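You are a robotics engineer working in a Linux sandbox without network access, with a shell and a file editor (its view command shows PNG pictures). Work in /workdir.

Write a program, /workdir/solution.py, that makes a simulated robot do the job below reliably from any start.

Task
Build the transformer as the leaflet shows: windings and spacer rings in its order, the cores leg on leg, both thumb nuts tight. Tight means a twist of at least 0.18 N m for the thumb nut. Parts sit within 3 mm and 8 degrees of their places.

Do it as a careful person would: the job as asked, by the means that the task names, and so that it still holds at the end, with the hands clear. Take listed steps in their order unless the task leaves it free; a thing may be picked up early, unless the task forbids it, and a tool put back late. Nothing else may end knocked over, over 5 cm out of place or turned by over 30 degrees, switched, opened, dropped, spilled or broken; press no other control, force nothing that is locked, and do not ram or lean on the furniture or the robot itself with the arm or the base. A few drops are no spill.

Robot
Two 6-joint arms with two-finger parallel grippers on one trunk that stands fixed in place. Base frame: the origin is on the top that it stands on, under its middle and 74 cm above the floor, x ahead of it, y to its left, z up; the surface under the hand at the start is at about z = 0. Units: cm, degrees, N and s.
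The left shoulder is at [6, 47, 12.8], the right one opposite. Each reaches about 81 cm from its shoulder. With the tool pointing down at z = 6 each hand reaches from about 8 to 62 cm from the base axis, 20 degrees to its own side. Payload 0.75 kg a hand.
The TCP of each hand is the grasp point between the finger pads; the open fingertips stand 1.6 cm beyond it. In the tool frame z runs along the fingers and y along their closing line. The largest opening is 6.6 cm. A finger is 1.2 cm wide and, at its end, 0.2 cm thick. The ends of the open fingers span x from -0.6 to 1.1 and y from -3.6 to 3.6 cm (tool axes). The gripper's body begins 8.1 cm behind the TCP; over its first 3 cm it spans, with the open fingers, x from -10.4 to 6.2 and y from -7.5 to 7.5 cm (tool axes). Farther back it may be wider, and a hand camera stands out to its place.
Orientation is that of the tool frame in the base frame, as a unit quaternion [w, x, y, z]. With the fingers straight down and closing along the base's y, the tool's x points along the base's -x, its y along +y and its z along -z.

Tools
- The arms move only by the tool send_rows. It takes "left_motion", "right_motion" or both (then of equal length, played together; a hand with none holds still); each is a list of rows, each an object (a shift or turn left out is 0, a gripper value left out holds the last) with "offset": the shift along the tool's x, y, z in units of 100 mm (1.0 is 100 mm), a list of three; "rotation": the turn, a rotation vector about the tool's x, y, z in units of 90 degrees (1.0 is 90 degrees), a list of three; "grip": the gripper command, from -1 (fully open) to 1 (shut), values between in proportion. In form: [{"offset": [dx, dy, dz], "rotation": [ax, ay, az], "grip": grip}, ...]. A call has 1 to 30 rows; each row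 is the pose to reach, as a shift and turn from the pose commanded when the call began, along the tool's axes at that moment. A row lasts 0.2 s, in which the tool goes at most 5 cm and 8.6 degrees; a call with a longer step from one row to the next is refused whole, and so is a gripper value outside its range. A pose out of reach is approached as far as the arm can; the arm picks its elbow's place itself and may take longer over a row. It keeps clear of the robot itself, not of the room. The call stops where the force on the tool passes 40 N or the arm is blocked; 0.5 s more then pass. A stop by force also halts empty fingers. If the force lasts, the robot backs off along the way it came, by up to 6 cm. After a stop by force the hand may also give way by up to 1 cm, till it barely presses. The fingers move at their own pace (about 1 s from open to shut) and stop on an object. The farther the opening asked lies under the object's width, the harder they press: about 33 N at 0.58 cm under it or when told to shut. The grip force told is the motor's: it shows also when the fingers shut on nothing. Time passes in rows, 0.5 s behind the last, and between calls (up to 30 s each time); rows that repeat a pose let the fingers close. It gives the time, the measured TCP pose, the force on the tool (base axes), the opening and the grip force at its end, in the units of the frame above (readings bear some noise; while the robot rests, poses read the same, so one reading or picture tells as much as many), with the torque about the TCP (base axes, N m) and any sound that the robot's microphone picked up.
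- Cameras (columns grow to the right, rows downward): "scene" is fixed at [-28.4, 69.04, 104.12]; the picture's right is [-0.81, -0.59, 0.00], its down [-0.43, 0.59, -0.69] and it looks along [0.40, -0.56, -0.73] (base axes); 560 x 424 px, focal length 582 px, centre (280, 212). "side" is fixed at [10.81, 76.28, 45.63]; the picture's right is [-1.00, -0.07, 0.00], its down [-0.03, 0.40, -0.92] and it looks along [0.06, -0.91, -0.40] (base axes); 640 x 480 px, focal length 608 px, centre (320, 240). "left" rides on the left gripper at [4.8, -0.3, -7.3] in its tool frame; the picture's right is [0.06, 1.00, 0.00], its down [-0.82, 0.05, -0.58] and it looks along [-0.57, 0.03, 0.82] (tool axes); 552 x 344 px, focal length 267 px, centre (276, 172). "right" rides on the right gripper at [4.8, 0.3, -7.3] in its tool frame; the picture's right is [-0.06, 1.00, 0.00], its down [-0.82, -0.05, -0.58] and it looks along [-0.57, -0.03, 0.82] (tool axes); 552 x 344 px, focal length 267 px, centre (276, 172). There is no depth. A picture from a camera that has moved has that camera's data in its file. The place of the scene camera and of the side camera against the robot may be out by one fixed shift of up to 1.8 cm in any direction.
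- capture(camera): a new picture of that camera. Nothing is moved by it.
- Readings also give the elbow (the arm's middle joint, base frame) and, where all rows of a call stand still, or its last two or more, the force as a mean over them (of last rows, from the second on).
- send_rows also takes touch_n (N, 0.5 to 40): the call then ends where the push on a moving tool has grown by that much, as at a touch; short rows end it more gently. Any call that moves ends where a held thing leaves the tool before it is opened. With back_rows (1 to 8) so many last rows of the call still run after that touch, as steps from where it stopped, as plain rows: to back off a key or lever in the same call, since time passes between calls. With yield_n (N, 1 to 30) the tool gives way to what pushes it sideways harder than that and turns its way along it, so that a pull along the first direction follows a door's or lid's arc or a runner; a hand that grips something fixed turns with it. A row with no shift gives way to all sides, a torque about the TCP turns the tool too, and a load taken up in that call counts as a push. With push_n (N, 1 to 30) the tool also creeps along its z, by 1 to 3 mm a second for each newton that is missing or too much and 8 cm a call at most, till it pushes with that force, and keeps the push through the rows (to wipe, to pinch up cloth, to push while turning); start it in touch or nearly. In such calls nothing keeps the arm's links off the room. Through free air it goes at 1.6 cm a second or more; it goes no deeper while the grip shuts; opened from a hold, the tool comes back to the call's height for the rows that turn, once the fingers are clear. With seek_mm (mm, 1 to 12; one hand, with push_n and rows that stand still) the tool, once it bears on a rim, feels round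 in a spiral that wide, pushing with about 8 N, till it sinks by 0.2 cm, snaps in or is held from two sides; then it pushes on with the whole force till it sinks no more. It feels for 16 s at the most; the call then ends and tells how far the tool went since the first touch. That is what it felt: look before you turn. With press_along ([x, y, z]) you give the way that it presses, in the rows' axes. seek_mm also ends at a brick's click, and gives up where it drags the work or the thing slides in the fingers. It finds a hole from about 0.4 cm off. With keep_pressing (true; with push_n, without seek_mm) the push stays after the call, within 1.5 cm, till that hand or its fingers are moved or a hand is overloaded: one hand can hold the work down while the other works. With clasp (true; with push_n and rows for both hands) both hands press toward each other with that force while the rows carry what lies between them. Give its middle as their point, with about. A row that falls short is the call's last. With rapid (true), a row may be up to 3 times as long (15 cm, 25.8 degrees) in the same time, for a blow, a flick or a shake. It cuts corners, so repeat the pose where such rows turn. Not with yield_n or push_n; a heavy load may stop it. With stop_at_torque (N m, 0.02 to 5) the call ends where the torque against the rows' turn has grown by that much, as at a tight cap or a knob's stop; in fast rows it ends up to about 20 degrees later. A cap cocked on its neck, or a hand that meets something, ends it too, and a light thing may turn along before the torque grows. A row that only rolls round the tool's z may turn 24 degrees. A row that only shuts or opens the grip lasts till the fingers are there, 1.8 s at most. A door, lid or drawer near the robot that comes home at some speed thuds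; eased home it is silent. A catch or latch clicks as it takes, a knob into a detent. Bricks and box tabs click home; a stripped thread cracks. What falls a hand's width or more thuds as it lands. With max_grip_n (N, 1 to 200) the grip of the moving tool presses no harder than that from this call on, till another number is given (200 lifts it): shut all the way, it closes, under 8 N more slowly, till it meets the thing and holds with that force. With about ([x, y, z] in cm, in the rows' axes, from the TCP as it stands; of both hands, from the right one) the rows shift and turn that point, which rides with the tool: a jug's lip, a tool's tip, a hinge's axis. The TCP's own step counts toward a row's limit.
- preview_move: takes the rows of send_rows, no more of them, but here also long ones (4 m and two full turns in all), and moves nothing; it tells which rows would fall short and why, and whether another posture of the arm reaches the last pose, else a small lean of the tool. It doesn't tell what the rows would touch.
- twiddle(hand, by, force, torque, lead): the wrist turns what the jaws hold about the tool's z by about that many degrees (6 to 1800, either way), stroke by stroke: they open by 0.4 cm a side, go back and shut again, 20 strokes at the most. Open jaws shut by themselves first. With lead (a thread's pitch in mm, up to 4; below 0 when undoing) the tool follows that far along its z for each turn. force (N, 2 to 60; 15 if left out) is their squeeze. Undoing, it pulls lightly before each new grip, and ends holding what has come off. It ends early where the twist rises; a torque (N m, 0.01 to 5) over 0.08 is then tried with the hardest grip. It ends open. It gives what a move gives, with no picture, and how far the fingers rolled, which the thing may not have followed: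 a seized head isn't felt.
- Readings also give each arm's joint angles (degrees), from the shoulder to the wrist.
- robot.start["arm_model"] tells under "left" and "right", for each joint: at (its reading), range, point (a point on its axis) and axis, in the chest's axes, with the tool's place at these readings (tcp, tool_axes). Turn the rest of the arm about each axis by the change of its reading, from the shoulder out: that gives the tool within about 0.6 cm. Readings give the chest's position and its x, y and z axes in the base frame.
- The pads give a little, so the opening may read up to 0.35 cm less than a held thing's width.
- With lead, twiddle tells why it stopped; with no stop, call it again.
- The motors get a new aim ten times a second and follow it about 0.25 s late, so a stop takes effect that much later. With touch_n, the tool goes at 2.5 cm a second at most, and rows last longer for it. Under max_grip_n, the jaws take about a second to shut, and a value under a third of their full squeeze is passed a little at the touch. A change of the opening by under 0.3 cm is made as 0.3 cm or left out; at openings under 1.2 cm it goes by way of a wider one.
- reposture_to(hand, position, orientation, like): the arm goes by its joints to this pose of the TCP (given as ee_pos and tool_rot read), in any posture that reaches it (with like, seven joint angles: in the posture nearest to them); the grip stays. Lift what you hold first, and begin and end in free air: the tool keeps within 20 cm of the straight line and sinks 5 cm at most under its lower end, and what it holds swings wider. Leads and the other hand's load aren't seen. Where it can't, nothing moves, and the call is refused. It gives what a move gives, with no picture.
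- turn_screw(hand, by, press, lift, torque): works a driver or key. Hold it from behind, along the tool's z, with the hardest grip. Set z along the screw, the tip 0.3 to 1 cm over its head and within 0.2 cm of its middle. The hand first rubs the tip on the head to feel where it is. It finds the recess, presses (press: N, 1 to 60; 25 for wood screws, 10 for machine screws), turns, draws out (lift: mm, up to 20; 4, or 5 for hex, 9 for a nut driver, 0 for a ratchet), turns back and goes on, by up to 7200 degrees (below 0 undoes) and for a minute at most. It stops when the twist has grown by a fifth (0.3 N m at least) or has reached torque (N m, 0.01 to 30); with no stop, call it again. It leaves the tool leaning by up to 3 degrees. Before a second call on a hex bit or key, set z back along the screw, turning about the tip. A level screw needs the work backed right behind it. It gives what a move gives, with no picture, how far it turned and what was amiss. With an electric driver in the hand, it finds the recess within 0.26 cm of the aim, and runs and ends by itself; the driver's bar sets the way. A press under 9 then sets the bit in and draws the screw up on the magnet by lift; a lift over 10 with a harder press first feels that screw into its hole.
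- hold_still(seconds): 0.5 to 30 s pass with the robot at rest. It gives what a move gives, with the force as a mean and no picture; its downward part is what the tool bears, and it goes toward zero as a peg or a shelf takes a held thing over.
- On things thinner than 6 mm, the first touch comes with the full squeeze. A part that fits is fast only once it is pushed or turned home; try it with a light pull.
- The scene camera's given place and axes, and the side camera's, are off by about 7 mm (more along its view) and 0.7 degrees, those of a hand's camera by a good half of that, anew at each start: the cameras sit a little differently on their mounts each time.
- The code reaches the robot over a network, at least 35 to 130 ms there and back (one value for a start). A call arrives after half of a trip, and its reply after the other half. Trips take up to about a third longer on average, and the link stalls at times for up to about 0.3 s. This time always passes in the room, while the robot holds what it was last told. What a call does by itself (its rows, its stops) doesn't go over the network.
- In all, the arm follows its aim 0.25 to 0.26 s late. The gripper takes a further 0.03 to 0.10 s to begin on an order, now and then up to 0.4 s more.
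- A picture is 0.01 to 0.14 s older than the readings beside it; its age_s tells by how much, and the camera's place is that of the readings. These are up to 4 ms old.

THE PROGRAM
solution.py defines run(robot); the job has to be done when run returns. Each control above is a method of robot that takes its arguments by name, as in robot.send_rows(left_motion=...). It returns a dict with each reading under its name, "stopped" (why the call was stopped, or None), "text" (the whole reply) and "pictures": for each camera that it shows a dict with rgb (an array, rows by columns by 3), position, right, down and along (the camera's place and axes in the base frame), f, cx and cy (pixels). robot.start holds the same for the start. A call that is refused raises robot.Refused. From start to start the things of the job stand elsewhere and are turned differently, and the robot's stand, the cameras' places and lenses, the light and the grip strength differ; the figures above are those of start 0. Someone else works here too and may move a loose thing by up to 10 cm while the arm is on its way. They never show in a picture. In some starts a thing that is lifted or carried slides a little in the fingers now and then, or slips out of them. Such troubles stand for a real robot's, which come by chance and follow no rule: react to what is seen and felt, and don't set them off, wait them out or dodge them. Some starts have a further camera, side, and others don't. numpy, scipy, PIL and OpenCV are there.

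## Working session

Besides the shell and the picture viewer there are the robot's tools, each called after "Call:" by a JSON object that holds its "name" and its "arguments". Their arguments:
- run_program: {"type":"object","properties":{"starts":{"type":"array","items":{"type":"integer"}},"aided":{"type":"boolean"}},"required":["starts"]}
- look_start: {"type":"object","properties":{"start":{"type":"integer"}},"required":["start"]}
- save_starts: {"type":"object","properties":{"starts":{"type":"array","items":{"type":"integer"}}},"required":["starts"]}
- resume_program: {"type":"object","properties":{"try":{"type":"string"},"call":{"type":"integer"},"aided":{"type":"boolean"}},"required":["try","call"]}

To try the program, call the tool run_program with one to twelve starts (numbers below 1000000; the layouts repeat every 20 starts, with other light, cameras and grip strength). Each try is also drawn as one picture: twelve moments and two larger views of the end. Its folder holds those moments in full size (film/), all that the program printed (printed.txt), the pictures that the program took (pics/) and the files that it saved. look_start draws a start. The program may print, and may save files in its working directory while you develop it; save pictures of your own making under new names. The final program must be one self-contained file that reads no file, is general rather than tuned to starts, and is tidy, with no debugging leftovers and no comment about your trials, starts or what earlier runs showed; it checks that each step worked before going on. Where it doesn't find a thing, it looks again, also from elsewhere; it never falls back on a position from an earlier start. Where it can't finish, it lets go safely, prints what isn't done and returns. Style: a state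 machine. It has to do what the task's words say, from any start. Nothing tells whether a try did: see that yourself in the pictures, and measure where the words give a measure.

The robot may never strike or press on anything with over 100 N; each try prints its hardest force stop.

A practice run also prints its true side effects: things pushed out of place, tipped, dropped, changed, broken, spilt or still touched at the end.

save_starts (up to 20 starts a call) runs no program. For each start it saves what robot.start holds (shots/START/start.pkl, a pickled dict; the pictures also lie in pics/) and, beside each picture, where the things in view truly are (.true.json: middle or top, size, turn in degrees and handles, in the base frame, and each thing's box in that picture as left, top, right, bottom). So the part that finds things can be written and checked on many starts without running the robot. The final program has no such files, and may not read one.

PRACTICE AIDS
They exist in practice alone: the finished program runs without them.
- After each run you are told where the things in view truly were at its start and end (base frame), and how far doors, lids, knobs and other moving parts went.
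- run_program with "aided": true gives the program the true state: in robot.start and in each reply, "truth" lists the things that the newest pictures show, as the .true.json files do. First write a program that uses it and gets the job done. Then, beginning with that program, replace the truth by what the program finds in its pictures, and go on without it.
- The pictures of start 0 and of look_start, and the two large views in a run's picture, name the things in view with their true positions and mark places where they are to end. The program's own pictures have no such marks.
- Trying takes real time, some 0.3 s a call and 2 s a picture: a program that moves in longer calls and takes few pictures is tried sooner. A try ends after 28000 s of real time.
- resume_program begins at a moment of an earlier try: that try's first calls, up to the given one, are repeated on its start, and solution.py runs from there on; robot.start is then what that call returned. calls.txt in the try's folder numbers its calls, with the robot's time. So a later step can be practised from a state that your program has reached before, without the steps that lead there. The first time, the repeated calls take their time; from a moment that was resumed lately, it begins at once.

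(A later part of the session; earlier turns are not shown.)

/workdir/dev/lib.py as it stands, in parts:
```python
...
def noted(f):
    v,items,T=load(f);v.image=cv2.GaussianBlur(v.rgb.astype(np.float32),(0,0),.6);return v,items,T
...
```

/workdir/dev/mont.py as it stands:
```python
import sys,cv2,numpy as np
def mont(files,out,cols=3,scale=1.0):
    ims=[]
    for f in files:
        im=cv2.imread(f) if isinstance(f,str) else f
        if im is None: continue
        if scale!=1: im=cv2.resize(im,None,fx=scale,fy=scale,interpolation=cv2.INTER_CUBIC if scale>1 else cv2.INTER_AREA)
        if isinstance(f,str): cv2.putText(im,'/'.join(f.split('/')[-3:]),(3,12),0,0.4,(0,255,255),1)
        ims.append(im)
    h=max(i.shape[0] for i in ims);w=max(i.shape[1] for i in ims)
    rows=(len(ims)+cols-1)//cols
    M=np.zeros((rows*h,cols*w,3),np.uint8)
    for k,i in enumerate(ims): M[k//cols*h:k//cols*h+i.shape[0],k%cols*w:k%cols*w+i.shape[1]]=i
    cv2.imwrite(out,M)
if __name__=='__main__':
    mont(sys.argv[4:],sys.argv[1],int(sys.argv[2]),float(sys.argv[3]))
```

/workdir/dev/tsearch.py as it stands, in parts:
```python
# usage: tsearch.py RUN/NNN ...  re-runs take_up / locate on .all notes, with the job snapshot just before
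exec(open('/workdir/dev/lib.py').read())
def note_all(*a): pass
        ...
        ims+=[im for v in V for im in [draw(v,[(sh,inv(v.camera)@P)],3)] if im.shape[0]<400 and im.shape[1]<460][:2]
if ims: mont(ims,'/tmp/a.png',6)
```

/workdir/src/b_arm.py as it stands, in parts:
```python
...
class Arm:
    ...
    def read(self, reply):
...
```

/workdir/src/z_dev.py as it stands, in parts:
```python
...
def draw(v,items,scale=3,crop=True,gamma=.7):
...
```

Call:
{"name": "run_program", "arguments": {"starts": [61,62,63,66,67,68,69,70,72,75,77,79]}}

```text
start 61: the program ran to its end; ended at 977 s after 578 calls; force stops 0; side effects: none; picture: runs/028_start61/film.png
truly, at the start (base frame, cm): transformer base middle [29.0, -0.3, 4.4], turned -29.0 degrees; ferrite core middle [16.7, -9.3, 1.6], turned 105.0 degrees; ferrite core middle [25.9, 17.7, 1.6], turned -76.0 degrees; coil former middle [26.9, -13.3, 2.2], turned 43.0 degrees; copper winding middle [39.5, -15.9, 0.7], turned 83.0 degrees; spacer ring middle [32.7, -24.9, 1.6], turned -90.0 degrees; taped winding middle [12.0, 8.1, 0.6], turned 105.0 degrees; spacer ring middle [32.7, -32.1, 1.6], turned -90.0 degrees; red winding middle [39.9, -24.9, 1.8], turned -90.0 degrees; clamp bar middle [17.3, -20.0, 0.5], turned -116.0 degrees; thumb nut middle [32.7, -43.1, 0.7], turned -119.0 degrees; thumb nut middle [17.8, -33.4, 0.7], turned 39.0 degrees; ribbed parts rest middle [36.3, -28.5, 0.7], turned -90.0 degrees; orange fuse middle [30.9, 29.0, 2.6], turned -90.0 degrees; transformer leaflet middle [57.4, -11.4, 13.3], turned -92.0 degrees; short terminal block middle [26.5, 29.0, 2.4], turned -90.0 degrees
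truly, at the end (base frame, cm): transformer base middle [29.1, -0.1, 4.4], turned -33.0 degrees; ferrite core middle [29.1, -0.1, 2.4], turned 147.0 degrees; ferrite core middle [29.2, 0.0, 5.5], turned -33.0 degrees; coil former middle [29.1, 0.0, 3.9], turned 140.0 degrees; copper winding middle [29.2, 0.0, 2.6], turned 139.0 degrees; spacer ring middle [29.2, 0.0, 4.9], turned 58.0 degrees; taped winding middle [29.2, 0.0, 4.2], turned 149.0 degrees; spacer ring middle [29.1, 0.0, 3.4], turned 57.0 degrees; red winding middle [29.1, 0.0, 5.5], turned -116.0 degrees; clamp bar middle [29.1, 0.0, 7.5], turned -33.0 degrees; thumb nut middle [33.2, -2.8, 8.6], turned -85.0 degrees; thumb nut middle [24.9, 2.7, 8.6], turned 158.0 degrees; orange fuse middle [30.9, 35.4, 2.6], turned -90.0 degrees; orange fuse middle [34.9, 35.4, 2.6], turned -90.0 degrees; driver card middle [39.3, 35.4, 3.2], turned -90.0 degrees; long terminal block middle [26.5, 35.4, 2.4], turned -90.0 degrees
The transformer is built.

start 62: the program ran to its end; ended at 1146 s after 734 calls; force stops 0; side effects: none; picture: runs/028_start62/film.png
truly, at the start (base frame, cm): transformer base middle [23.3, -2.5, 4.4], turned -84.0 degrees; ferrite core middle [37.3, 6.6, 1.6], turned 121.0 degrees; ferrite core middle [14.8, 12.7, 1.6], turned -81.0 degrees; coil former middle [30.0, 29.6, 2.2], turned 74.0 degrees; copper winding middle [1.9, 9.9, 0.7], turned 45.0 degrees; spacer ring middle [23.1, -21.4, 1.6], turned -62.0 degrees; taped winding middle [25.5, 16.4, 0.6], turned 176.0 degrees; spacer ring middle [26.5, -27.7, 1.6], turned -62.0 degrees; red winding middle [29.4, -18.0, 1.8], turned -62.0 degrees; clamp bar middle [12.6, -2.1, 0.5], turned -70.0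 degrees; thumb nut middle [14.1, -37.4, 0.7], turned 90.0 degrees; thumb nut middle [34.4, -4.6, 0.7], turned 0.0 degrees; transformer leaflet middle [52.2, 10.6, 13.3], turned -93.0 degrees; yellow fuse middle [29.9, 39.0, 2.6], turned -90.0 degrees; orange fuse middle [25.9, 39.0, 2.6], turned -90.0 degrees; control card middle [34.3, 39.0, 3.2], turned -90.0 degrees
truly, at the end (base frame, cm): transformer base middle [23.2, -2.4, 4.4], turned -85.0 degrees; ferrite core middle [23.2, -2.4, 2.4], turned 95.0 degrees; ferrite core middle [23.3, -2.4, 5.5], turned -85.0 degrees; coil former middle [23.2, -2.4, 3.9], turned 74.0 degrees; copper winding middle [23.3, -2.4, 2.6], turned -83.0 degrees; spacer ring middle [23.2, -2.4, 4.9], turned 4.0 degrees; taped winding middle [23.2, -2.4, 4.2], turned 149.0 degrees; spacer ring middle [23.2, -2.4, 3.4], turned 5.0 degrees; red winding middle [23.2, -2.4, 5.5], turned 8.0 degrees; clamp bar middle [23.2, -2.4, 7.5], turned -85.0 degrees; thumb nut middle [22.8, 2.5, 8.6], turned -2.0 degrees; thumb nut middle [23.6, -7.4, 8.6], turned -34.0 degrees; yellow fuse middle [29.9, 39.0, 2.6], turned -90.0 degrees; control card middle [34.3, 39.0, 3.2], turned -90.0 degrees; orange fuse middle [25.9, 39.0, 2.6], turned -90.0 degrees; orange fuse middle [25.9, 45.4, 2.6], turned -90.0 degrees
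The transformer is built.

start 63: the program ran to its end; ended at 1030 s after 655 calls; force stops 0; side effects: none; picture: runs/028_start63/film.png
truly, at the start (base frame, cm): transformer base middle [33.0, -14.1, 4.4], turned 18.0 degrees; ferrite core middle [45.1, 16.6, 1.6], turned 175.0 degrees; ferrite core middle [11.1, 3.1, 1.6], turned -100.0 degrees; coil former middle [32.2, 1.2, 2.2], turned -24.0 degrees; copper winding middle [21.9, -2.3, 0.7], turned -172.0 degrees; spacer ring middle [30.0, -29.2, 1.6], turned -93.0 degrees; taped winding middle [12.0, -4.5, 0.6], turned 23.0 degrees; spacer ring middle [29.5, -36.3, 1.6], turned -93.0 degrees; red winding middle [37.2, -29.6, 1.8], turned -93.0 degrees; clamp bar middle [17.7, -26.1, 0.5], turned -101.0 degrees; thumb nut middle [43.8, -44.9, 0.7], turned -114.0 degrees; thumb nut middle [18.9, -39.4, 0.7], turned -118.0 degrees; ribbed parts rest middle [33.4, -33.0, 0.7], turned -93.0 degrees; orange fuse middle [30.9, 29.0, 2.6], turned -90.0 degrees; transformer leaflet middle [56.6, -15.7, 13.3], turned -86.0 degrees; yellow fuse middle [34.9, 29.0, 2.6], turned -90.0 degrees
truly, at the end (base frame, cm): transformer base middle [32.5, -13.8, 4.4], turned 11.0 degrees; ferrite core middle [32.6, -13.9, 2.4], turned -169.0 degrees; ferrite core middle [32.6, -13.8, 5.5], turned -169.0 degrees; coil former middle [32.6, -13.8, 3.9], turned -68.0 degrees; copper winding middle [32.5, -13.9, 2.6], turned 127.0 degrees; spacer ring middle [32.6, -13.9, 4.9], turned -77.0 degrees; taped winding middle [32.6, -13.9, 4.2], turned 68.0 degrees; spacer ring middle [32.6, -13.9, 3.4], turned -76.0 degrees; red winding middle [32.6, -13.9, 5.5], turned -75.0 degrees; clamp bar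 middle [32.6, -13.9, 7.5], turned -169.0 degrees; thumb nut middle [27.6, -14.8, 8.6], turned -85.0 degrees; thumb nut middle [37.5, -12.9, 8.6], turned 174.0 degrees; orange fuse middle [30.9, 35.4, 2.6], turned -90.0 degrees; driver card middle [39.3, 35.4, 3.2], turned -90.0 degrees; long terminal block middle [26.5, 35.4, 2.4], turned -90.0 degrees; orange fuse middle [30.9, 29.0, 2.6], turned -90.0 degrees
The transformer is built.

start 66: the program ran to its end; ended at 409 s after 176 calls; force stops 0; side effects: none; picture: runs/028_start66/film.png
truly, at the start (base frame, cm): transformer base middle [28.0, 5.9, 4.4], turned -160.0 degrees; ferrite core middle [44.8, 33.9, 1.6], turned 162.0 degrees; ferrite core middle [23.8, 18.4, 1.6], turned -61.0 degrees; coil former middle [16.4, 26.5, 2.2], turned -147.0 degrees; copper winding middle [34.0, 26.5, 0.7], turned -102.0 degrees; spacer ring middle [28.5, -12.8, 1.6], turned -98.0 degrees; taped winding middle [35.3, 19.1, 0.6], turned -21.0 degrees; spacer ring middle [27.6, -20.0, 1.6], turned -98.0 degrees; red winding middle [35.7, -13.8, 1.8], turned -98.0 degrees; clamp bar middle [8.5, 12.6, 0.5], turned -67.0 degrees; thumb nut middle [49.6, -20.2, 0.7], turned 53.0 degrees; thumb nut middle [12.8, -4.2, 0.7], turned 150.0 degrees; orange fuse middle [25.9, 44.0, 2.6], turned -90.0 degrees; yellow fuse middle [29.9, 44.0, 2.6], turned -90.0 degrees; control card middle [34.3, 44.0, 3.2], turned -90.0 degrees; short terminal block middle [21.5, 44.0, 2.4], turned -90.0 degrees
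truly, at the end (base frame, cm): transformer base middle [28.0, 5.9, 4.4], turned -160.0 degrees; ferrite core middle [44.8, 33.9, 1.6], turned 162.0 degrees; ferrite core middle [23.8, 18.4, 1.6], turned -61.0 degrees; coil former middle [16.4, 26.5, 2.2], turned -147.0 degrees; copper winding middle [34.0, 26.5, 0.7], turned -102.0 degrees; spacer ring middle [28.5, -12.8, 1.6], turned -98.0 degrees; taped winding middle [35.3, 19.1, 0.6], turned -21.0 degrees; spacer ring middle [27.6, -20.0, 1.6], turned -98.0 degrees; red winding middle [35.7, -13.8, 1.8], turned -98.0 degrees; clamp bar middle [8.5, 12.6, 0.5], turned -67.0 degrees; thumb nut middle [49.6, -20.2, 0.7], turned 53.0 degrees; thumb nut middle [12.8, -4.2, 0.7], turned 150.0 degrees; yellow fuse middle [29.9, 44.0, 2.6], turned -90.0 degrees; control card middle [34.3, 44.0, 3.2], turned -90.0 degrees; orange fuse middle [25.9, 44.0, 2.6], turned -90.0 degrees; orange fuse middle [29.9, 50.4, 2.6], turned -90.0 degrees
Giving up: no hand can get at the lower core
Not in place: lower core, coil former, copper winding, spacer ring, taped winding, spacer ring, red winding, upper core, clamp bar, thumb nut, thumb nut

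start 67: the program ran to its end; ended at 2838 s after 1924 calls; force stops 0; side effects: none; picture: runs/028_start67/film.png
truly, at the start (base frame, cm): transformer base middle [23.4, -1.1, 4.4], turned 63.0 degrees; ferrite core middle [34.2, 13.0, 1.6], turned -154.0 degrees; ferrite core middle [18.5, 15.8, 1.6], turned -128.0 degrees; coil former middle [43.1, 11.8, 2.2], turned -10.0 degrees; copper winding middle [47.7, 1.1, 0.7], turned 130.0 degrees; spacer ring middle [36.2, -13.9, 1.6], turned -93.0 degrees; taped winding middle [35.2, 6.5, 0.6], turned 79.0 degrees; spacer ring middle [35.9, -21.1, 1.6], turned -93.0 degrees; red winding middle [43.4, -14.2, 1.8], turned -93.0 degrees; clamp bar middle [24.8, -21.5, 0.5], turned -71.0 degrees; thumb nut middle [39.9, -5.5, 0.7], turned 154.0 degrees; thumb nut middle [51.8, -20.8, 0.7], turned -47.0 degrees; ribbed parts rest middle [39.7, -17.6, 0.7], turned -93.0 degrees; transformer leaflet middle [62.7, 3.7, 13.3], turned -90.0 degrees; orange fuse middle [35.9, 39.0, 2.6], turned -90.0 degrees; yellow fuse middle [39.9, 39.0, 2.6], turned -90.0 degrees
truly, at the end (base frame, cm): transformer base middle [22.5, -2.6, 4.4], turned 53.0 degrees; ferrite core middle [22.5, -2.6, 2.4], turned 52.0 degrees; ferrite core middle [22.5, -2.7, 5.5], turned -125.0 degrees; coil former middle [22.5, -2.7, 3.9], turned -71.0 degrees; copper winding middle [22.5, -2.7, 2.6], turned -164.0 degrees; spacer ring middle [22.6, -2.6, 4.9], turned -33.0 degrees; taped winding middle [22.6, -2.6, 4.2], turned 17.0 degrees; spacer ring middle [22.6, -2.6, 3.4], turned -32.0 degrees; red winding middle [22.6, -2.6, 5.5], turned 143.0 degrees; clamp bar middle [22.6, -2.5, 7.5], turned -128.0 degrees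; thumb nut middle [19.5, -6.5, 8.6], turned 153.0 degrees; thumb nut middle [-4.6, -36.0, 1.3], turned 49.0 degrees; orange fuse middle [35.9, 39.0, 2.6], turned -90.0 degrees; orange fuse middle [35.9, 45.4, 2.6], turned -90.0 degrees; yellow fuse middle [39.9, 39.0, 2.6], turned -90.0 degrees; short terminal block middle [31.5, 39.0, 2.4], turned -90.0 degrees
Giving up: no hand can get at the thumb nut
Not in place: thumb nut

start 68: the program ran to its end; ended at 1311 s after 881 calls; force stops 0; side effects: none; picture: runs/028_start68/film.png
truly, at the start (base frame, cm): transformer base middle [32.7, -7.1, 4.4], turned 48.0 degrees; ferrite core middle [8.5, 17.4, 1.6], turned -172.0 degrees; ferrite core middle [24.7, 16.2, 1.6], turned -80.0 degrees; coil former middle [13.0, 10.1, 2.2], turned -127.0 degrees; copper winding middle [26.0, 5.3, 0.7], turned -69.0 degrees; spacer ring middle [26.7, -29.5, 1.6], turned -77.0 degrees; taped winding middle [55.9, 7.4, 0.6], turned 13.0 degrees; spacer ring middle [28.3, -36.5, 1.6], turned -77.0 degrees; red winding middle [33.7, -27.8, 1.8], turned -77.0 degrees; clamp bar middle [11.3, -7.6, 0.5], turned -53.0 degrees; thumb nut middle [29.8, -20.0, 0.7], turned 46.0 degrees; thumb nut middle [15.9, -19.3, 0.7], turned 179.0 degrees; orange fuse middle [30.9, 29.0, 2.6], turned -90.0 degrees; yellow fuse middle [34.9, 29.0, 2.6], turned -90.0 degrees; control card middle [39.3, 29.0, 3.2], turned -90.0 degrees; short terminal block middle [26.5, 29.0, 2.4], turned -90.0 degrees
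truly, at the end (base frame, cm): transformer base middle [32.8, -7.3, 4.4], turned 43.0 degrees; ferrite core middle [32.8, -7.3, 2.4], turned -137.0 degrees; ferrite core middle [32.8, -7.3, 5.5], turned -139.0 degrees; coil former middle [32.8, -7.2, 3.9], turned -168.0 degrees; copper winding middle [32.9, -7.2, 2.6], turned -66.0 degrees; spacer ring middle [32.8, -7.3, 4.9], turned -51.0 degrees; taped winding middle [32.8, -7.3, 4.2], turned -47.0 degrees; spacer ring middle [32.9, -7.2, 3.4], turned -49.0 degrees; red winding middle [32.8, -7.3, 5.5], turned -47.0 degrees; clamp bar middle [32.8, -7.2, 7.5], turned 43.0 degrees; thumb nut middle [29.1, -10.7, 8.6], turned 35.0 degrees; thumb nut middle [36.4, -3.8, 8.6], turned 162.0 degrees; orange fuse middle [34.9, 35.4, 2.6], turned -90.0 degrees; orange fuse middle [30.9, 35.4, 2.6], turned -90.0 degrees; driver card middle [39.3, 35.4, 3.2], turned -90.0 degrees; yellow fuse middle [34.9, 29.0, 2.6], turned -90.0 degrees
The transformer is built.

start 69: the program ran to its end; ended at 1260 s after 815 calls; force stops 0; side effects: none; picture: runs/028_start69/film.png
truly, at the start (base frame, cm): transformer base middle [27.6, 3.5, 4.4], turned 115.0 degrees; ferrite core middle [17.7, 17.3, 1.6], turned 96.0 degrees; ferrite core middle [31.3, 34.7, 1.6], turned -72.0 degrees; coil former middle [19.6, 27.9, 2.2], turned -169.0 degrees; copper winding middle [11.7, 7.6, 0.7], turned -91.0 degrees; spacer ring middle [22.0, -12.9, 1.6], turned -85.0 degrees; taped winding middle [27.4, 24.7, 0.6], turned -5.0 degrees; spacer ring middle [22.6, -20.0, 1.6], turned -85.0 degrees; red winding middle [29.2, -12.3, 1.8], turned -85.0 degrees; clamp bar middle [10.1, -19.7, 0.5], turned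 56.0 degrees; thumb nut middle [36.7, -27.0, 0.7], turned 149.0 degrees; thumb nut middle [13.6, -3.1, 0.7], turned 76.0 degrees; control card middle [34.3, 44.0, 3.2], turned -90.0 degrees; yellow fuse middle [29.9, 44.0, 2.6], turned -90.0 degrees; driver card middle [34.3, 50.4, 3.2], turned -90.0 degrees; orange fuse middle [25.9, 44.0, 2.6], turned -90.0 degrees
truly, at the end (base frame, cm): transformer base middle [27.9, 3.4, 4.4], turned 109.0 degrees; ferrite core middle [28.0, 3.4, 2.4], turned 110.0 degrees; ferrite core middle [28.0, 3.4, 5.5], turned -70.0 degrees; coil former middle [28.0, 3.4, 3.9], turned -173.0 degrees; copper winding middle [28.0, 3.4, 2.6], turned -82.0 degrees; spacer ring middle [28.0, 3.4, 4.9], turned 19.0 degrees; taped winding middle [28.1, 3.4, 4.2], turned -31.0 degrees; spacer ring middle [28.0, 3.4, 3.4], turned 18.0 degrees; red winding middle [28.0, 3.4, 5.5], turned 21.0 degrees; clamp bar middle [28.0, 3.4, 7.5], turned 109.0 degrees; thumb nut middle [29.6, -1.3, 8.6], turned 149.0 degrees; thumb nut middle [26.3, 8.1, 8.6], turned 91.0 degrees; yellow fuse middle [29.9, 44.0, 2.6], turned -90.0 degrees; control card middle [34.3, 44.0, 3.2], turned -90.0 degrees; orange fuse middle [25.9, 44.0, 2.6], turned -90.0 degrees; orange fuse middle [29.9, 50.4, 2.6], turned -90.0 degrees
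The transformer is built.

start 70: the program ran to its end; ended at 940 s after 599 calls; force stops 0; side effects: none; picture: runs/028_start70/film.png
truly, at the start (base frame, cm): transformer base middle [29.2, -5.4, 4.4], turned 45.0 degrees; ferrite core middle [31.7, 20.1, 1.6], turned 82.0 degrees; ferrite core middle [12.3, 19.6, 1.6], turned -94.0 degrees; coil former middle [11.0, -13.9, 2.2], turned 62.0 degrees; copper winding middle [15.2, 9.5, 0.7], turned -49.0 degrees; spacer ring middle [25.7, -23.4, 1.6], turned -86.0 degrees; taped winding middle [28.2, 8.3, 0.6], turned 123.0 degrees; spacer ring middle [26.2, -30.6, 1.6], turned -86.0 degrees; red winding middle [32.9, -22.9, 1.8], turned -86.0 degrees; clamp bar middle [13.3, -23.5, 0.5], turned 50.0 degrees; thumb nut middle [17.6, 0.1, 0.7], turned -42.0 degrees; thumb nut middle [40.4, -36.2, 0.7], turned 18.0 degrees; transformer leaflet middle [49.7, -5.3, 13.3], turned -89.0 degrees; ribbed parts rest middle [29.5, -26.7, 0.7], turned -86.0 degrees; control card middle [34.3, 34.0, 3.2], turned -90.0 degrees; orange fuse middle [25.9, 34.0, 2.6], turned -90.0 degrees
truly, at the end (base frame, cm): transformer base middle [29.6, -4.9, 4.4], turned 46.0 degrees; ferrite core middle [29.7, -4.9, 2.4], turned 46.0 degrees; ferrite core middle [29.6, -4.8, 5.5], turned 45.0 degrees; coil former middle [29.7, -4.8, 3.9], turned 18.0 degrees; copper winding middle [29.7, -4.9, 2.6], turned -81.0 degrees; spacer ring middle [29.6, -4.8, 3.4], turned -45.0 degrees; taped winding middle [29.7, -4.9, 4.2], turned 120.0 degrees; spacer ring middle [29.6, -4.9, 4.9], turned -43.0 degrees; red winding middle [29.7, -4.9, 5.5], turned 138.0 degrees; clamp bar middle [29.7, -4.9, 7.5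], turned 46.0 degrees; thumb nut middle [33.1, -1.3, 8.6], turned -51.0 degrees; thumb nut middle [26.2, -8.5, 8.6], turned 87.0 degrees; yellow fuse middle [29.9, 34.0, 2.6], turned -90.0 degrees; control card middle [34.3, 34.0, 3.2], turned -90.0 degrees; orange fuse middle [25.9, 34.0, 2.6], turned -90.0 degrees; kitting block middle [27.8, 37.2, 1.4], turned -90.0 degrees
The transformer is built.

start 72: the program ran to its end; ended at 1054 s after 663 calls; force stops 0; side effects: none; picture: runs/028_start72/film.png
truly, at the start (base frame, cm): transformer base middle [27.7, 4.9, 4.4], turned 6.0 degrees; ferrite core middle [16.5, -3.2, 1.6], turned 102.0 degrees; ferrite core middle [34.0, 24.5, 1.6], turned -128.0 degrees; coil former middle [23.0, 35.9, 2.2], turned -170.0 degrees; copper winding middle [39.9, 4.4, 0.7], turned 19.0 degrees; spacer ring middle [31.3, -11.2, 1.6], turned -101.0 degrees; taped winding middle [28.9, 14.9, 0.6], turned -14.0 degrees; spacer ring middle [30.0, -18.3, 1.6], turned -101.0 degrees; red winding middle [38.4, -12.6, 1.8], turned -101.0 degrees; clamp bar middle [48.2, -32.1, 0.5], turned -69.0 degrees; thumb nut middle [23.4, -25.1, 0.7], turned 109.0 degrees; thumb nut middle [12.7, -30.9, 0.7], turned 45.0 degrees; ribbed parts rest middle [34.2, -15.4, 0.7], turned -101.0 degrees; transformer leaflet middle [54.3, 7.3, 13.3], turned -90.0 degrees; yellow fuse middle [34.9, 44.0, 2.6], turned -90.0 degrees; orange fuse middle [30.9, 44.0, 2.6], turned -90.0 degrees
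truly, at the end (base frame, cm): transformer base middle [27.7, 5.2, 4.4], turned 7.0 degrees; ferrite core middle [27.7, 5.2, 2.4], turned -173.0 degrees; ferrite core middle [27.7, 5.1, 5.5], turned 8.0 degrees; coil former middle [27.7, 5.1, 3.9], turned -87.0 degrees; copper winding middle [27.8, 5.1, 2.6], turned -165.0 degrees; spacer ring middle [27.7, 5.1, 4.9], turned -82.0 degrees; taped winding middle [27.8, 5.1, 4.2], turned -6.0 degrees; red winding middle [27.8, 5.1, 5.5], turned 97.0 degrees; clamp bar middle [27.8, 5.2, 7.5], turned 7.0 degrees; thumb nut middle [22.7, 4.6, 8.6], turned 79.0 degrees; thumb nut middle [32.7, 5.8, 8.6], turned -15.0 degrees; yellow fuse middle [34.9, 44.0, 2.6], turned -90.0 degrees; orange fuse middle [30.9, 44.0, 2.6], turned -90.0 degrees; control card middle [39.3, 44.0, 3.2], turned -90.0 degrees; orange fuse middle [34.9, 50.4, 2.6], turned -90.0 degrees; short terminal block middle [26.5, 44.0, 2.4], turned -90.0 degrees
The transformer is built.

start 75: the program ran to its end; ended at 1264 s after 734 calls; force stops 0; side effects: none; picture: runs/028_start75/film.png
truly, at the start (base frame, cm): transformer base middle [26.2, -6.7, 4.4], turned -107.0 degrees; ferrite core middle [27.2, 6.4, 1.6], turned -173.0 degrees; ferrite core middle [29.9, 13.8, 1.6], turned -72.0 degrees; coil former middle [40.0, 3.1, 2.2], turned 85.0 degrees; copper winding middle [11.1, 3.9, 0.7], turned -142.0 degrees; spacer ring middle [29.3, -20.0, 1.6], turned -89.0 degrees; taped winding middle [42.1, 16.3, 0.6], turned 77.0 degrees; spacer ring middle [29.5, -27.2, 1.6], turned -89.0 degrees; red winding middle [36.5, -19.9, 1.8], turned -89.0 degrees; clamp bar middle [24.8, -45.6, 0.5], turned 11.0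 degrees; thumb nut middle [36.9, -37.1, 0.7], turned -100.0 degrees; thumb nut middle [39.7, -7.9, 0.7], turned -41.0 degrees; ribbed parts rest middle [33.0, -23.5, 0.7], turned -89.0 degrees; transformer leaflet middle [56.2, -9.0, 13.3], turned -89.0 degrees; orange fuse middle [30.9, 34.0, 2.6], turned -90.0 degrees; control card middle [39.3, 34.0, 3.2], turned -90.0 degrees
truly, at the end (base frame, cm): transformer base middle [26.3, -6.6, 4.4], turned -110.0 degrees; ferrite core middle [26.3, -6.6, 2.4], turned -110.0 degrees; ferrite core middle [26.3, -6.7, 5.5], turned -110.0 degrees; coil former middle [26.3, -6.7, 3.9], turned 69.0 degrees; copper winding middle [26.2, -6.7, 2.6], turned -108.0 degrees; spacer ring middle [26.3, -6.8, 4.9], turned -21.0 degrees; taped winding middle [26.3, -6.7, 4.2], turned 58.0 degrees; spacer ring middle [26.3, -6.7, 3.4], turned -18.0 degrees; red winding middle [26.3, -6.7, 5.5], turned -19.0 degrees; clamp bar middle [26.3, -6.6, 7.5], turned 70.0 degrees; thumb nut middle [28.0, -1.9, 8.6], turned -55.0 degrees; thumb nut middle [24.6, -11.3, 8.6], turned -80.0 degrees; orange fuse middle [34.9, 40.4, 2.6], turned -90.0 degrees; orange fuse middle [30.9, 40.4, 2.6], turned -90.0 degrees; yellow fuse middle [34.9, 34.0, 2.6], turned -90.0 degrees; orange fuse middle [30.9, 34.0, 2.6], turned -90.0 degrees
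The transformer is built.

start 77: the program ran to its end; ended at 996 s after 614 calls; force stops 0; side effects: none; picture: runs/028_start77/film.png
truly, at the start (base frame, cm): transformer base middle [31.0, 2.5, 4.4], turned 47.0 degrees; ferrite core middle [37.8, 25.5, 1.6], turned -72.0 degrees; ferrite core middle [26.4, 16.1, 1.6], turned -123.0 degrees; coil former middle [36.2, 15.9, 2.2], turned 115.0 degrees; copper winding middle [46.8, 20.8, 0.7], turned -156.0 degrees; spacer ring middle [29.5, -12.9, 1.6], turned -96.0 degrees; taped winding middle [14.1, 28.1, 0.6], turned -52.0 degrees; spacer ring middle [28.7, -20.1, 1.6], turned -96.0 degrees; red winding middle [36.7, -13.7, 1.8], turned -96.0 degrees; clamp bar middle [35.1, -33.9, 0.5], turned 160.0 degrees; thumb nut middle [44.7, -5.5, 0.7], turned -59.0 degrees; thumb nut middle [16.3, -17.8, 0.7], turned -96.0 degrees; ribbed parts rest middle [32.7, -16.9, 0.7], turned -96.0 degrees; orange fuse middle [35.9, 39.0, 2.6], turned -90.0 degrees; short terminal block middle [31.5, 39.0, 2.4], turned -90.0 degrees; yellow fuse middle [39.9, 39.0, 2.6], turned -90.0 degrees
truly, at the end (base frame, cm): transformer base middle [31.0, 2.8, 4.4], turned 46.0 degrees; ferrite core middle [31.0, 2.8, 2.4], turned -134.0 degrees; ferrite core middle [31.1, 2.8, 5.5], turned -134.0 degrees; coil former middle [31.1, 2.8, 3.9], turned 35.0 degrees; copper winding middle [31.1, 2.9, 2.6], turned -115.0 degrees; spacer ring middle [31.1, 2.7, 4.9], turned -45.0 degrees; taped winding middle [31.1, 2.7, 4.2], turned -111.0 degrees; spacer ring middle [31.1, 2.7, 3.4], turned -47.0 degrees; red winding middle [31.1, 2.8, 5.5], turned -41.0 degrees; clamp bar middle [31.1, 2.8,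 7.5], turned -135.0 degrees; thumb nut middle [34.5, 6.4, 8.6], turned -18.0 degrees; thumb nut middle [27.5, -0.8, 8.6], turned -119.0 degrees; orange fuse middle [35.9, 39.0, 2.6], turned -90.0 degrees; orange fuse middle [35.9, 45.4, 2.6], turned -90.0 degrees; yellow fuse middle [39.9, 39.0, 2.6], turned -90.0 degrees; short terminal block middle [31.5, 39.0, 2.4], turned -90.0 degrees
The transformer is built.

start 79: the program ran to its end; ended at 1080 s after 728 calls; force stops 0; side effects: none; picture: runs/028_start79/film.png
truly, at the start (base frame, cm): transformer base middle [23.0, 0.4, 4.4], turned 26.0 degrees; ferrite core middle [46.0, -3.8, 1.6], turned -84.0 degrees; ferrite core middle [39.0, 20.0, 1.6], turned -101.0 degrees; coil former middle [15.6, 15.9, 2.2], turned -176.0 degrees; copper winding middle [37.9, 12.3, 0.7], turned 134.0 degrees; spacer ring middle [43.8, -17.7, 1.6], turned -85.0 degrees; taped winding middle [10.0, 4.3, 0.6], turned -102.0 degrees; spacer ring middle [44.4, -24.8, 1.6], turned -85.0 degrees; red winding middle [51.0, -17.1, 1.8], turned -85.0 degrees; clamp bar middle [16.0, -14.0, 0.5], turned 20.0 degrees; thumb nut middle [29.3, -11.0, 0.7], turned -18.0 degrees; thumb nut middle [34.1, -26.5, 0.7], turned -60.0 degrees; ribbed parts rest middle [47.7, -21.0, 0.7], turned -85.0 degrees; orange fuse middle [35.9, 39.0, 2.6], turned -90.0 degrees; transformer leaflet middle [61.8, 9.5, 13.3], turned -85.0 degrees; short terminal block middle [31.5, 39.0, 2.4], turned -90.0 degrees
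truly, at the end (base frame, cm): transformer base middle [23.0, -0.2, 4.4], turned 30.0 degrees; ferrite core middle [23.0, -0.2, 2.4], turned -150.0 degrees; ferrite core middle [23.1, -0.2, 5.5], turned -150.0 degrees; coil former middle [23.1, -0.2, 3.9], turned 110.0 degrees; copper winding middle [23.2, -0.2, 2.6], turned 50.0 degrees; spacer ring middle [23.1, -0.1, 4.9], turned -59.0 degrees; taped winding middle [23.1, -0.2, 4.2], turned -131.0 degrees; spacer ring middle [23.1, -0.2, 3.4], turned -61.0 degrees; red winding middle [23.1, -0.2, 5.5], turned 113.0 degrees; clamp bar middle [23.1, -0.2, 7.5], turned 30.0 degrees; thumb nut middle [18.7, -2.8, 8.6], turned 9.0 degrees; thumb nut middle [27.3, 2.3, 8.6], turned -49.0 degrees; orange fuse middle [35.9, 39.0, 2.6], turned -90.0 degrees; yellow fuse middle [39.9, 39.0, 2.6], turned -90.0 degrees; short terminal block middle [31.5, 39.0, 2.4], turned -90.0 degrees; long terminal block middle [31.5, 45.4, 2.4], turned -90.0 degrees
The transformer is built.
```

```bash
cd /workdir; for d in runs/028_*; do echo "== $d"; grep -E "TROUBLE" $d/log.txt | sort | uniq -c | cut -c1-90; done; grep -v "^   s " runs/028_start66/log.txt | cut -c1-420 | head -30
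```

```text
== runs/028_start61
      1 TROUBLE the fingers missed the thumb nut
== runs/028_start62
      1 TROUBLE the clamp bar does not go in
== runs/028_start63
      1 TROUBLE the thumb nut is not on its stud
== runs/028_start66
     13 TROUBLE no hand can get at the lower core
== runs/028_start67
     12 TROUBLE no hand can get at the thumb nut
      1 TROUBLE the base is not where it was
      3 TROUBLE the right arm was stopped on its way
      9 TROUBLE the thumb nut does not go in
      1 TROUBLE the thumb nut is caught
== runs/028_start68
      1 TROUBLE the right arm was stopped on its way
      2 TROUBLE the thumb nut does not go in
== runs/028_start69
      1 TROUBLE the thumb nut is not on its stud
== runs/028_start70
== runs/028_start72
      1 TROUBLE the thumb nut hangs askew in the fingers
== runs/028_start75
     11 TROUBLE no hand can get at the clamp bar
== runs/028_start77
== runs/028_start79
      1 TROUBLE the clamp bar is not where it was
      1 TROUBLE the thumb nut hangs askew in the fingers
[0] survey
[32] calibrate
look left [22.23 11.61 20.59] [np.float64(1.0)]
look left [26.05  3.55 20.81] [np.float64(0.99)]
look left [23.5  14.18 23.39] [np.float64(0.96)]
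look left [30.9   6.14 20.81] [np.float64(1.0)]
look left [26.34 13.8  20.59] [np.float64(0.99)]
look right [27.23 -2.11 20.59] [np.float64(0.98)]
look right [28.82  0.59 21.47] [np.float64(0.98)]
look right [24.44 -2.76 23.39] [np.float64(0.94)]
look right [23.74  2.71 21.47] [np.float64(0.98)]
look right [22.94 -0.32 20.59] [np.float64(0.99)]
[54] stock
errors [array([ 0.18,  1.13, -0.94,  0.18,  0.53, -0.84, -0.07, -0.01, -0.04,  0.01, -0.12,  0.31,  0.12]), array([ 1.29,  0.98, -0.51, -4.92,  0.97,  1.7 , -0.05, -0.01,  0.  , -0.  , -0.08, -0.18, -0.04])] base [27.99  5.56] 19.35023594297406
[('lower core', [44.9, 33.6, 0.0]), ('upper core', [23.8, 18.1, 0.0]), ('spacer ring', [27.6, -20.4, 1.4]), ('spacer ring', [28.5, -13.2, 1.4]), ('thumb nut', [12.8, -4.5, 0.0]), ('red winding', [35.7, -14.2, 1.4]), ('copper winding', [34.1, 26.2, 0.0]), ('coil former', [16.5, 26.1, 0.0]), ('thumb nut', [49.6, -20.7, 0.0]), ('taped winding', [35.4, 18.8, 0.0]), ('clamp bar', [8.6, 12.3, 0.0])]
[54] choose
TROUBLE no hand can get at the lower core
[54] recover
[54] search
 heap [44.98 33.65  1.55] 1.00
[62] inspect
 lies 0.98 [45.01 33.66  1.54] tilt 0 low -0.05 False
[68] choose
TROUBLE no hand can get at the lower core
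[68] recover
[68] search
 heap [45.05 33.62  1.4 ] 0.94
[74] inspect
 lies 0.91 [45.01 33.67  1.54] tilt 0 low -0.00 False
[80] choose
```

```bash
cd /workdir && for d in runs/028_*; do echo -n "${d: -2}: "; grep -E "nut in\?|start_nut" $d/log.txt | sed 's/ nut in? //;s/\[[0-9]*\] start_nut/IN |/;s/  */ /g' | tr '\n' ' '; echo; done | cut -c1-700
```

```text
61: [ 0.06 -0.09 0.21] 0.00 IN | [-0. -0.05 0.11] 0.00 IN | 
62: [0.03 0. 0.13] 0.00 IN | [ 0.03 -0.03 0.08] 0.00 [-0.01 -0.02 0.09] 0.00 IN | 
63: [ 0.15 0.05 -0.04] 0.00 [0.05 0.07 0.05] 0.00 [ 0.19 -0.02 0.13] -0.01 IN | [0.08 0.06 0.04] 0.00 [0.05 0.07 0.09] 0.00 IN | 
66: 
67: [-0.05 -0.02 -0.2 ] 0.00 [-0.07 0.03 -0.15] 0.00 [0.19 0.18 0.03] -0.24 [0.05 0.07 0.03] -0.24 IN | [-0.11 -0.01 -0.62] 0.00 [-0.09 0.06 -0.64] -0.02 [-0.11 -0.04 -0.56] -0.02 [-0.16 -0.04 -0.59] 0.00 [-0.07 0.1 -0.58] -0.02 [-0.02 -0.16 -0.61] 0.00 [-0.15 0.02 -0.81] -0.01 [-0.06 0.02 -0.39] 0.00 [-0.01 0.11 -0.56] -0.05 [ 0.02 -0.04 -0.39] -0.03 [-0.11 0.02 -0.42] -0.00 [ 0.02 0.09 -0.55] -0.04 [-0.01 -0.06 -0.41] -0.03 [-0.07 0.17 -0.32] -0.03 [-0.04 -0.04 -0.54] 0.00 [-0.18 -0.07 -0.75] 0.00 [-0.02 -0.03 -0.87] 0.00 [-0.05 -0.1 -0.8 ] -0.00 [-0.08 0.01 -0.81] 0.00 [-0. -0.13 -0.86] 0.00 [-0.19 -0.08 -0.66] 0.00 [-0.02 0.05 -0.39] 0.00 [-0. 0.01 -0.28] 0.00 [ 0.02 -0.02 -0.35] 0.00 [-
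68: [ 0.12 -0.06 0.03] 0.00 [0.15 0.02 0.01] -0.04 [ 0.08 -0. 0.01] 0.00 [ 0.12 0.01 -0.09] 0.00 [0.06 0.05 0.03] -0.09 [ 0.12 -0.06 0.04] -0.09 [-0.15 0.1 -0.25] 0.00 [ 0.07 -0.01 -0.07] 0.00 [0.08 0. 0.02] -0.01 [ 0.09 -0. -0.01] -0.00 [0.1 0.02 0.02] -0.01 [ 0.1 0.02 -0.16] 0.00 [ 0.08 0. -0.06] 0.00 [ 0.17 0.2 -0.09] 0.00 [ 0.08 -0.02 0.04] 0.00 [0.08 0.01 0.04] -0.03 [0.1 0.01 0.14] -0.05 IN | [-0.05 -0.01 -0.36] 0.00 [ 0.2 -0.04 -0.18] -0.22 
69: [-0.22 0.09 -0.16] 0.00 [-0.12 0.03 -0.19] -0.00 [0.2 0. 0.01] -0.21 [-0.08 -0.02 -0.19] -0.01 [0.16 0.07 0.01] -0.20 IN | [ 0.13 -0.01 0.03] 0.00 [ 0.09 -0.07 0.01] 0.00 [ 0.12 -0.01 0.07] -0.05 [ 0.11 -0.01 0.03] -0.05 [ 0.11 -0.12 0.02] -0.05 [-0.12 0.03 -0.24] 0.00 [ 0.1 -0.04 0.02] -0.22 IN | 
70: [0.02 0.02 0.11] 0.00 IN | [0.05 0.09 0.13] 0.00 IN | 
72: [ 0.12 0.01 -0.11] 0.00 [-0.02 0.13 -0.12] 0.00 [-0.1 -0. -0.34] 0.00 [ 0.04 -0.03 0.08] 0.00 IN | [0.1 0.05 0.05] 0.00 [0.13 0.04 0.09] -0.02 IN | 
75: [0. 0.04 0.12] 0.00 IN | [0.03 0.07 0.12] 0.00 IN | 
77: [0.2 0.04 0.03] 0.00 [0.01 0.06 0.14] 0.00 IN | [ 0.07 -0.05 0.15] 0.00 IN | 
79: [ 0.12 -0.01 0.1 ] 0.00 IN | [-0. 0.15 -0.01] 0.00 [-0.01 0.16 0.1 ] -0.09 IN | 
```

```bash
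cd /workdir && export OMP_NUM_THREADS=1; for s in 67 68 69 61 70; do echo == $s; grep -E "crossed" runs/028_start$s/log.txt | sed 's/array//g;s/ crossed //;s/  */ /g' | head -9 | cut -c1-120; done; awk '/PLAN thumb nut/{f++} f==2' runs/028_start67/log.txt | grep -v "^   s " | cut -c1-140 | head -34; ls runs/028_start67/n | grep stud | head -14 | tr '\n' ' '
```

```text
== 67
[([ 0.05, -0.02, -0.04]), ([ 0.01, 0.02, -0.08])] [20.95 -5.58 8.8 ]
[([-0.01, -0. , 0.01]), ([-0. , 0. , 0.01])] [20.92 -5.64 8.87]
[([ 0.03, 0.02, -0.03]), ([ 0.01, -0.01, -0.08])] [20.94 -5.62 8.81]
[([ 0.01, -0. , -0. ]), ([ 0.01, 0. , -0.07])] [20.8 -5.71 8.81]
[([-0.07, 0. , 0.08]), ([-0. , -0. , 0.05])] [19.98 -5.75 8.86]
[([-0., -0., 0.]), ([ 0. , 0. , -0.02])] [19.98 -5.7 8.83]
[([-0.1 , 0.01, 0.1 ]), ([-0.01, -0.01, 0.09])] [20.01 -5.77 8.91]
[([-0.15, 0.02, 0.15]), ([-0. , -0.03, 0.07])] [19.98 -5.8 8.9 ]
[([-0.06, 0.02, 0.06]), ([-0. , -0.02, 0.04])] [19.99 -5.74 8.89]
== 68
[([ 0.04, -0. , -0.04]), ([ 0.01, 0.01, -0.09])] [ 29.19 -10.23 8.77]
[([ 0.08, 0. , -0.08]), ([ 0.02, 0.01, -0.15])] [ 29.17 -10.2 8.71]
[([ 0.04, 0.01, -0.04]), ([ 0.01, -0. , -0.11])] [ 29.1 -10.28 8.76]
[([ 0.05, 0.02, -0.05]), ([ 0.01, -0.01, -0.09])] [ 29.11 -10.27 8.76]
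[([ 0.03, 0.01, -0.03]), ([ 0.01, -0.01, -0.06])] [ 29.09 -10.3 8.79]
[([ 0.02, 0.01, -0.02]), ([ 0.01, -0. , -0.08])] [ 29.04 -10.26 8.8 ]
[([ 0.01, -0. , -0. ]), ([ 0.01, 0.01, -0.14])] [ 29.07 -10.37 8.75]
[([ 0.05, -0.03, -0.05]), ([ 0.02, 0.04, -0.14])] [ 29.07 -10.34 8.7 ]
[([ 0.02, -0.03, -0.02]), ([ 0.01, 0.04, -0.09])] [ 29.06 -10.35 8.78]
== 69
[([ 0.06, 0.01, -0.06]), ([ 0.01, -0. , -0.05])] [30.31 -0.79 8.79]
[([ 0.1 , -0.01, -0.1 ]), ([ 0.02, 0.02, -0.11])] [30.32 -0.77 8.76]
[([ 0.12, 0. , -0.12]), ([ 0.01, 0.01, -0.09])] [30.32 -0.76 8.75]
[([ 0.06, -0.01, -0.06]), ([ 0.01, 0.01, -0.07])] [30.34 -0.85 8.75]
[([ 0.05, 0. , -0.05]), ([ 0.01, 0. , -0.07])] [30.32 -0.85 8.76]
[([ 0.07, -0. , -0.06]), ([ 0.01, 0. , -0.06])] [26.2 7.92 8.77]
[([ 0.01, -0.03, -0.01]), ([-0. , 0.03, -0. ])] [26.21 7.99 8.81]
[([ 0.02, -0. , -0.02]), ([ 0. , 0. , -0.01])] [26.21 7.99 8.81]
[([ 0.03, -0.02, -0.03]), ([ 0.01, 0.02, -0.06])] [26.22 8.01 8.77]
== 61
[([ 0.13, -0.02, -0.13]), ([ 0. , 0.03, -0.04])] [34.24 -2.58 8.74]
[([-0.05, 0. , 0.05]), ([-0.01, -0. , 0.1 ])] [25.83 2.24 8.84]
== 70
[([-0.04, -0. , 0.03]), ([-0. , -0. , 0.03])] [25.9 -9.43 8.83]
[([ 0.05, 0.01, -0.05]), ([-0., -0., -0.])] [32.9 -2.58 8.8 ]
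PLAN thumb nut right cost 0.0 pitch 0 tilt 0 True 4.7 [39.55 -5.48  0.65] [20.79 -5.53  7.98] 0
[359] approach
 close 0.96 0.96 [-0.07  0.1   0.04 -0.   -0.09  0.03]
[362] pick
 pick [0.02 0.07 0.13] width 2.45 force 19.6 0.0
 held 0.99 43 [-0.05  0.    0.08 -0.06 -0.22  0.  ]
[371] carry
 held 0.97 43 [-0.01 -0.01  0.02 -0.14 -0.1  -0.  ]
 base 0.90 204 [ 0.   -0.    0.07  0.85 -0.06 -0.34]
[373] sight_stud
 base 0.94 182 [-0.01 -0.    0.07  1.04 -0.04  0.36]
 stud 0.83 32 [-0.01 -0.01 -0.  ]
 base 0.95 181 [0.01 0.06 0.08 1.16 0.07 0.1 ]
 stud 0.88 41 [-0.   -0.    0.02]
 crossed [array([ 0.05, -0.02, -0.04]), array([ 0.01,  0.02, -0.08])] [20.95 -5.58  8.8 ]
[378] aim
 held 0.95 43 [-0.03 -0.    0.03 -0.11  0.34 -0.  ]
 base 0.89 201 [-0.05 -0.03  0.05  0.84  0.01 -0.32]
 drift [-0.07  0.07  0.03]
 both [0.   0.09 0.54] 0.8
 settled True [ 0.   -0.    0.    0.04  0.3   0.17] hover 0.58
[388] enter
 dipped 7.0
 held 0.97 43 [ 0.01  0.   -0.01 -0.02  0.07 -0.  ]
 base 0.90 198 [0.04 0.01 0.07 1.13 0.08 0.1 ]
 drift [-0.02  0.03  0.06]
 both [ 0.05 -0.02  0.2 ] 0.4
 nut in? [-0.05 -0.02 -0.2 ] 0.00
[390] draw_back
[391] sight_stud
 base 0.94 185 [ 0.   -0.02  0.09  1.03 -0.14  0.13]
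 stud 0.80 29 [-0.   -0.01 -0.  ]
 base 0.96 177 [-0.03  0.01  0.05  1.1   0.02  0.01]
 stud 0.93 38 [-0.01 -0.01  0.03]
099_stud.pkl 101_stud.pkl 107_stud.pkl 109_stud.pkl 115_stud.pkl 117_stud.pkl 123_stud.pkl 125_stud.pkl 149_stud.pkl 151_stud.pkl 157_stud.pkl 159_stud.pkl 165_stud.pkl 167_stud.pkl 
```

```bash
cd /workdir && export OMP_NUM_THREADS=1; awk '/PLAN thumb nut/{f++} f>=2' runs/028_start67/log.txt | grep -v "^   s " | grep -E "PLAN|TROUBLE|nut in|start_nut| nut |turned|tight|check|put |!|lies" | cut -c1-125 | sed 's/  */ /g' | head -48; python3 - <<'E'
exec(open('/workdir/dev/lib.py').read())
ims=[]
for d,ks in (('028_start67',(99,101,149,151)),('028_start68',None)):
    fs=sorted(glob.glob(f'/workdir/runs/{d}/n/*stud.pkl'))
    for f in ([x for x in fs if int(os.path.basename(x)[:3]) in ks] if ks else fs[:2]):
        v,items,_=noted(f);im=draw(v,items,2.4,False)[0:int(344*2.4),int(180*2.4):int(372*2.4)].copy()
        im=cv2.resize(im,None,fx=.5,fy=.5,interpolation=cv2.INTER_AREA) if 0 else im[:int(290*2.4)]
        cv2.putText(im,d[-2:]+' '+os.path.basename(f)[:3],(3,14),0,.5,(0,255,255),1);ims.append(im)
mont(ims,'/tmp/a.png',3)
E
```

```text
PLAN thumb nut right cost 0.0 pitch 0 tilt 0 True 4.7 [39.55 -5.48 0.65] [20.79 -5.53 7.98] 0
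 nut in? [-0.05 -0.02 -0.2 ] 0.00
 nut in? [-0.07 0.03 -0.15] 0.00
 nut in? [0.19 0.18 0.03] -0.24
 nut in? [0.05 0.07 0.03] -0.24
[436] start_nut
 nut 0.99 [0.04 0.14 0.81] [0.2 0.05 0.01] -0.2 0.2
 turned 324 False 0.02 2.48
 nut 0.93 [0.13 0.02 0.71] [-0.06 -0.13 -0.1 ] 0.46 0.4
 turned 324 False 0.00 2.5
 nut 0.98 [ 0.1 -0.05 0.57] [-0.08 -0.01 -0.14] 0.57 0.2
 turned 324 False 0.03 2.43
 nut 0.98 [0. 0.07 0.53] [ 0.06 0.14 -0.05] 0.45 0.3
 turned 324 False 0.03 2.45
 nut 0.96 [0.06 0.01 0.43] [-0.03 -0.08 -0.1 ] 0.47 0.4
 turned 325 False 0.01 2.45
 nut 0.95 [ 0.14 -0.07 0.37] [-0.03 -0.11 -0.06] 0.56 0.2
 turned 324 False 0.05 2.45
 nut 0.95 [ 0.09 -0.07 0.26] [-0.02 0.05 -0.1 ] 0.34 0.6
 ! right astray stopped in row 13 (right hand): the held thing left the tool; the commanded pose is now the measured one []
 turned 87 True 0.02 0.0
 nut 0.97 [-0.72 0.05 0.25] [-0.29 0.77 -0.01] 0.43 1.3
[517] tighten
 tight 0.24 [0.06 0.08 0.06 0.1 0.12 0.1 0.12 0.18 0.16 0.2 0.22 0.25 0.29 0.26 0.24 0.26 0. 0.07 0.1 ] 32.8 2.39
[538] check
TROUBLE the base is not where it was
 lies 0.99 [19.9 -5.77 8.92] tilt 2 low 8.24 False
PLAN thumb nut right cost 0.0 pitch 0 tilt 0 True 4.7 [15.03 3.02 0.65] [19.87 -5.65 7.98] 0
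 nut in? [-0.11 -0.01 -0.62] 0.00
 nut in? [-0.09 0.06 -0.64] -0.02
 nut in? [-0.11 -0.04 -0.56] -0.02
 nut in? [-0.16 -0.04 -0.59] 0.00
 nut in? [-0.07 0.1 -0.58] -0.02
 nut in? [-0.02 -0.16 -0.61] 0.00
 nut in? [-0.15 0.02 -0.81] -0.01
TROUBLE the thumb nut does not go in
 put [14.91 6. 0.35] 1 0.35 3.0
PLAN thumb nut right cost 0.0 pitch 0 tilt 0 True 4.7 [14.91 6. 0.65] [19.84 -5.65 7.98] 0
 nut in? [-0.06 0.02 -0.39] 0.00
 nut in? [-0.01 0.11 -0.56] -0.05
 nut in? [ 0.02 -0.04 -0.39] -0.03
 nut in? [-0.11 0.02 -0.42] -0.00
 nut in? [ 0.02 0.09 -0.55] -0.04
 nut in? [-0.01 -0.06 -0.41] -0.03
 nut in? [-0.07 0.17 -0.32] -0.03
TROUBLE the thumb nut does not go in
 put [14.99 6. 0.29] 0 0.29 6.8
PLAN thumb nut right cost 0.1 pitch 0 tilt 0 True 4.7 [14.99 6. 0.65] [19.82 -5.65 7.98] 0
```

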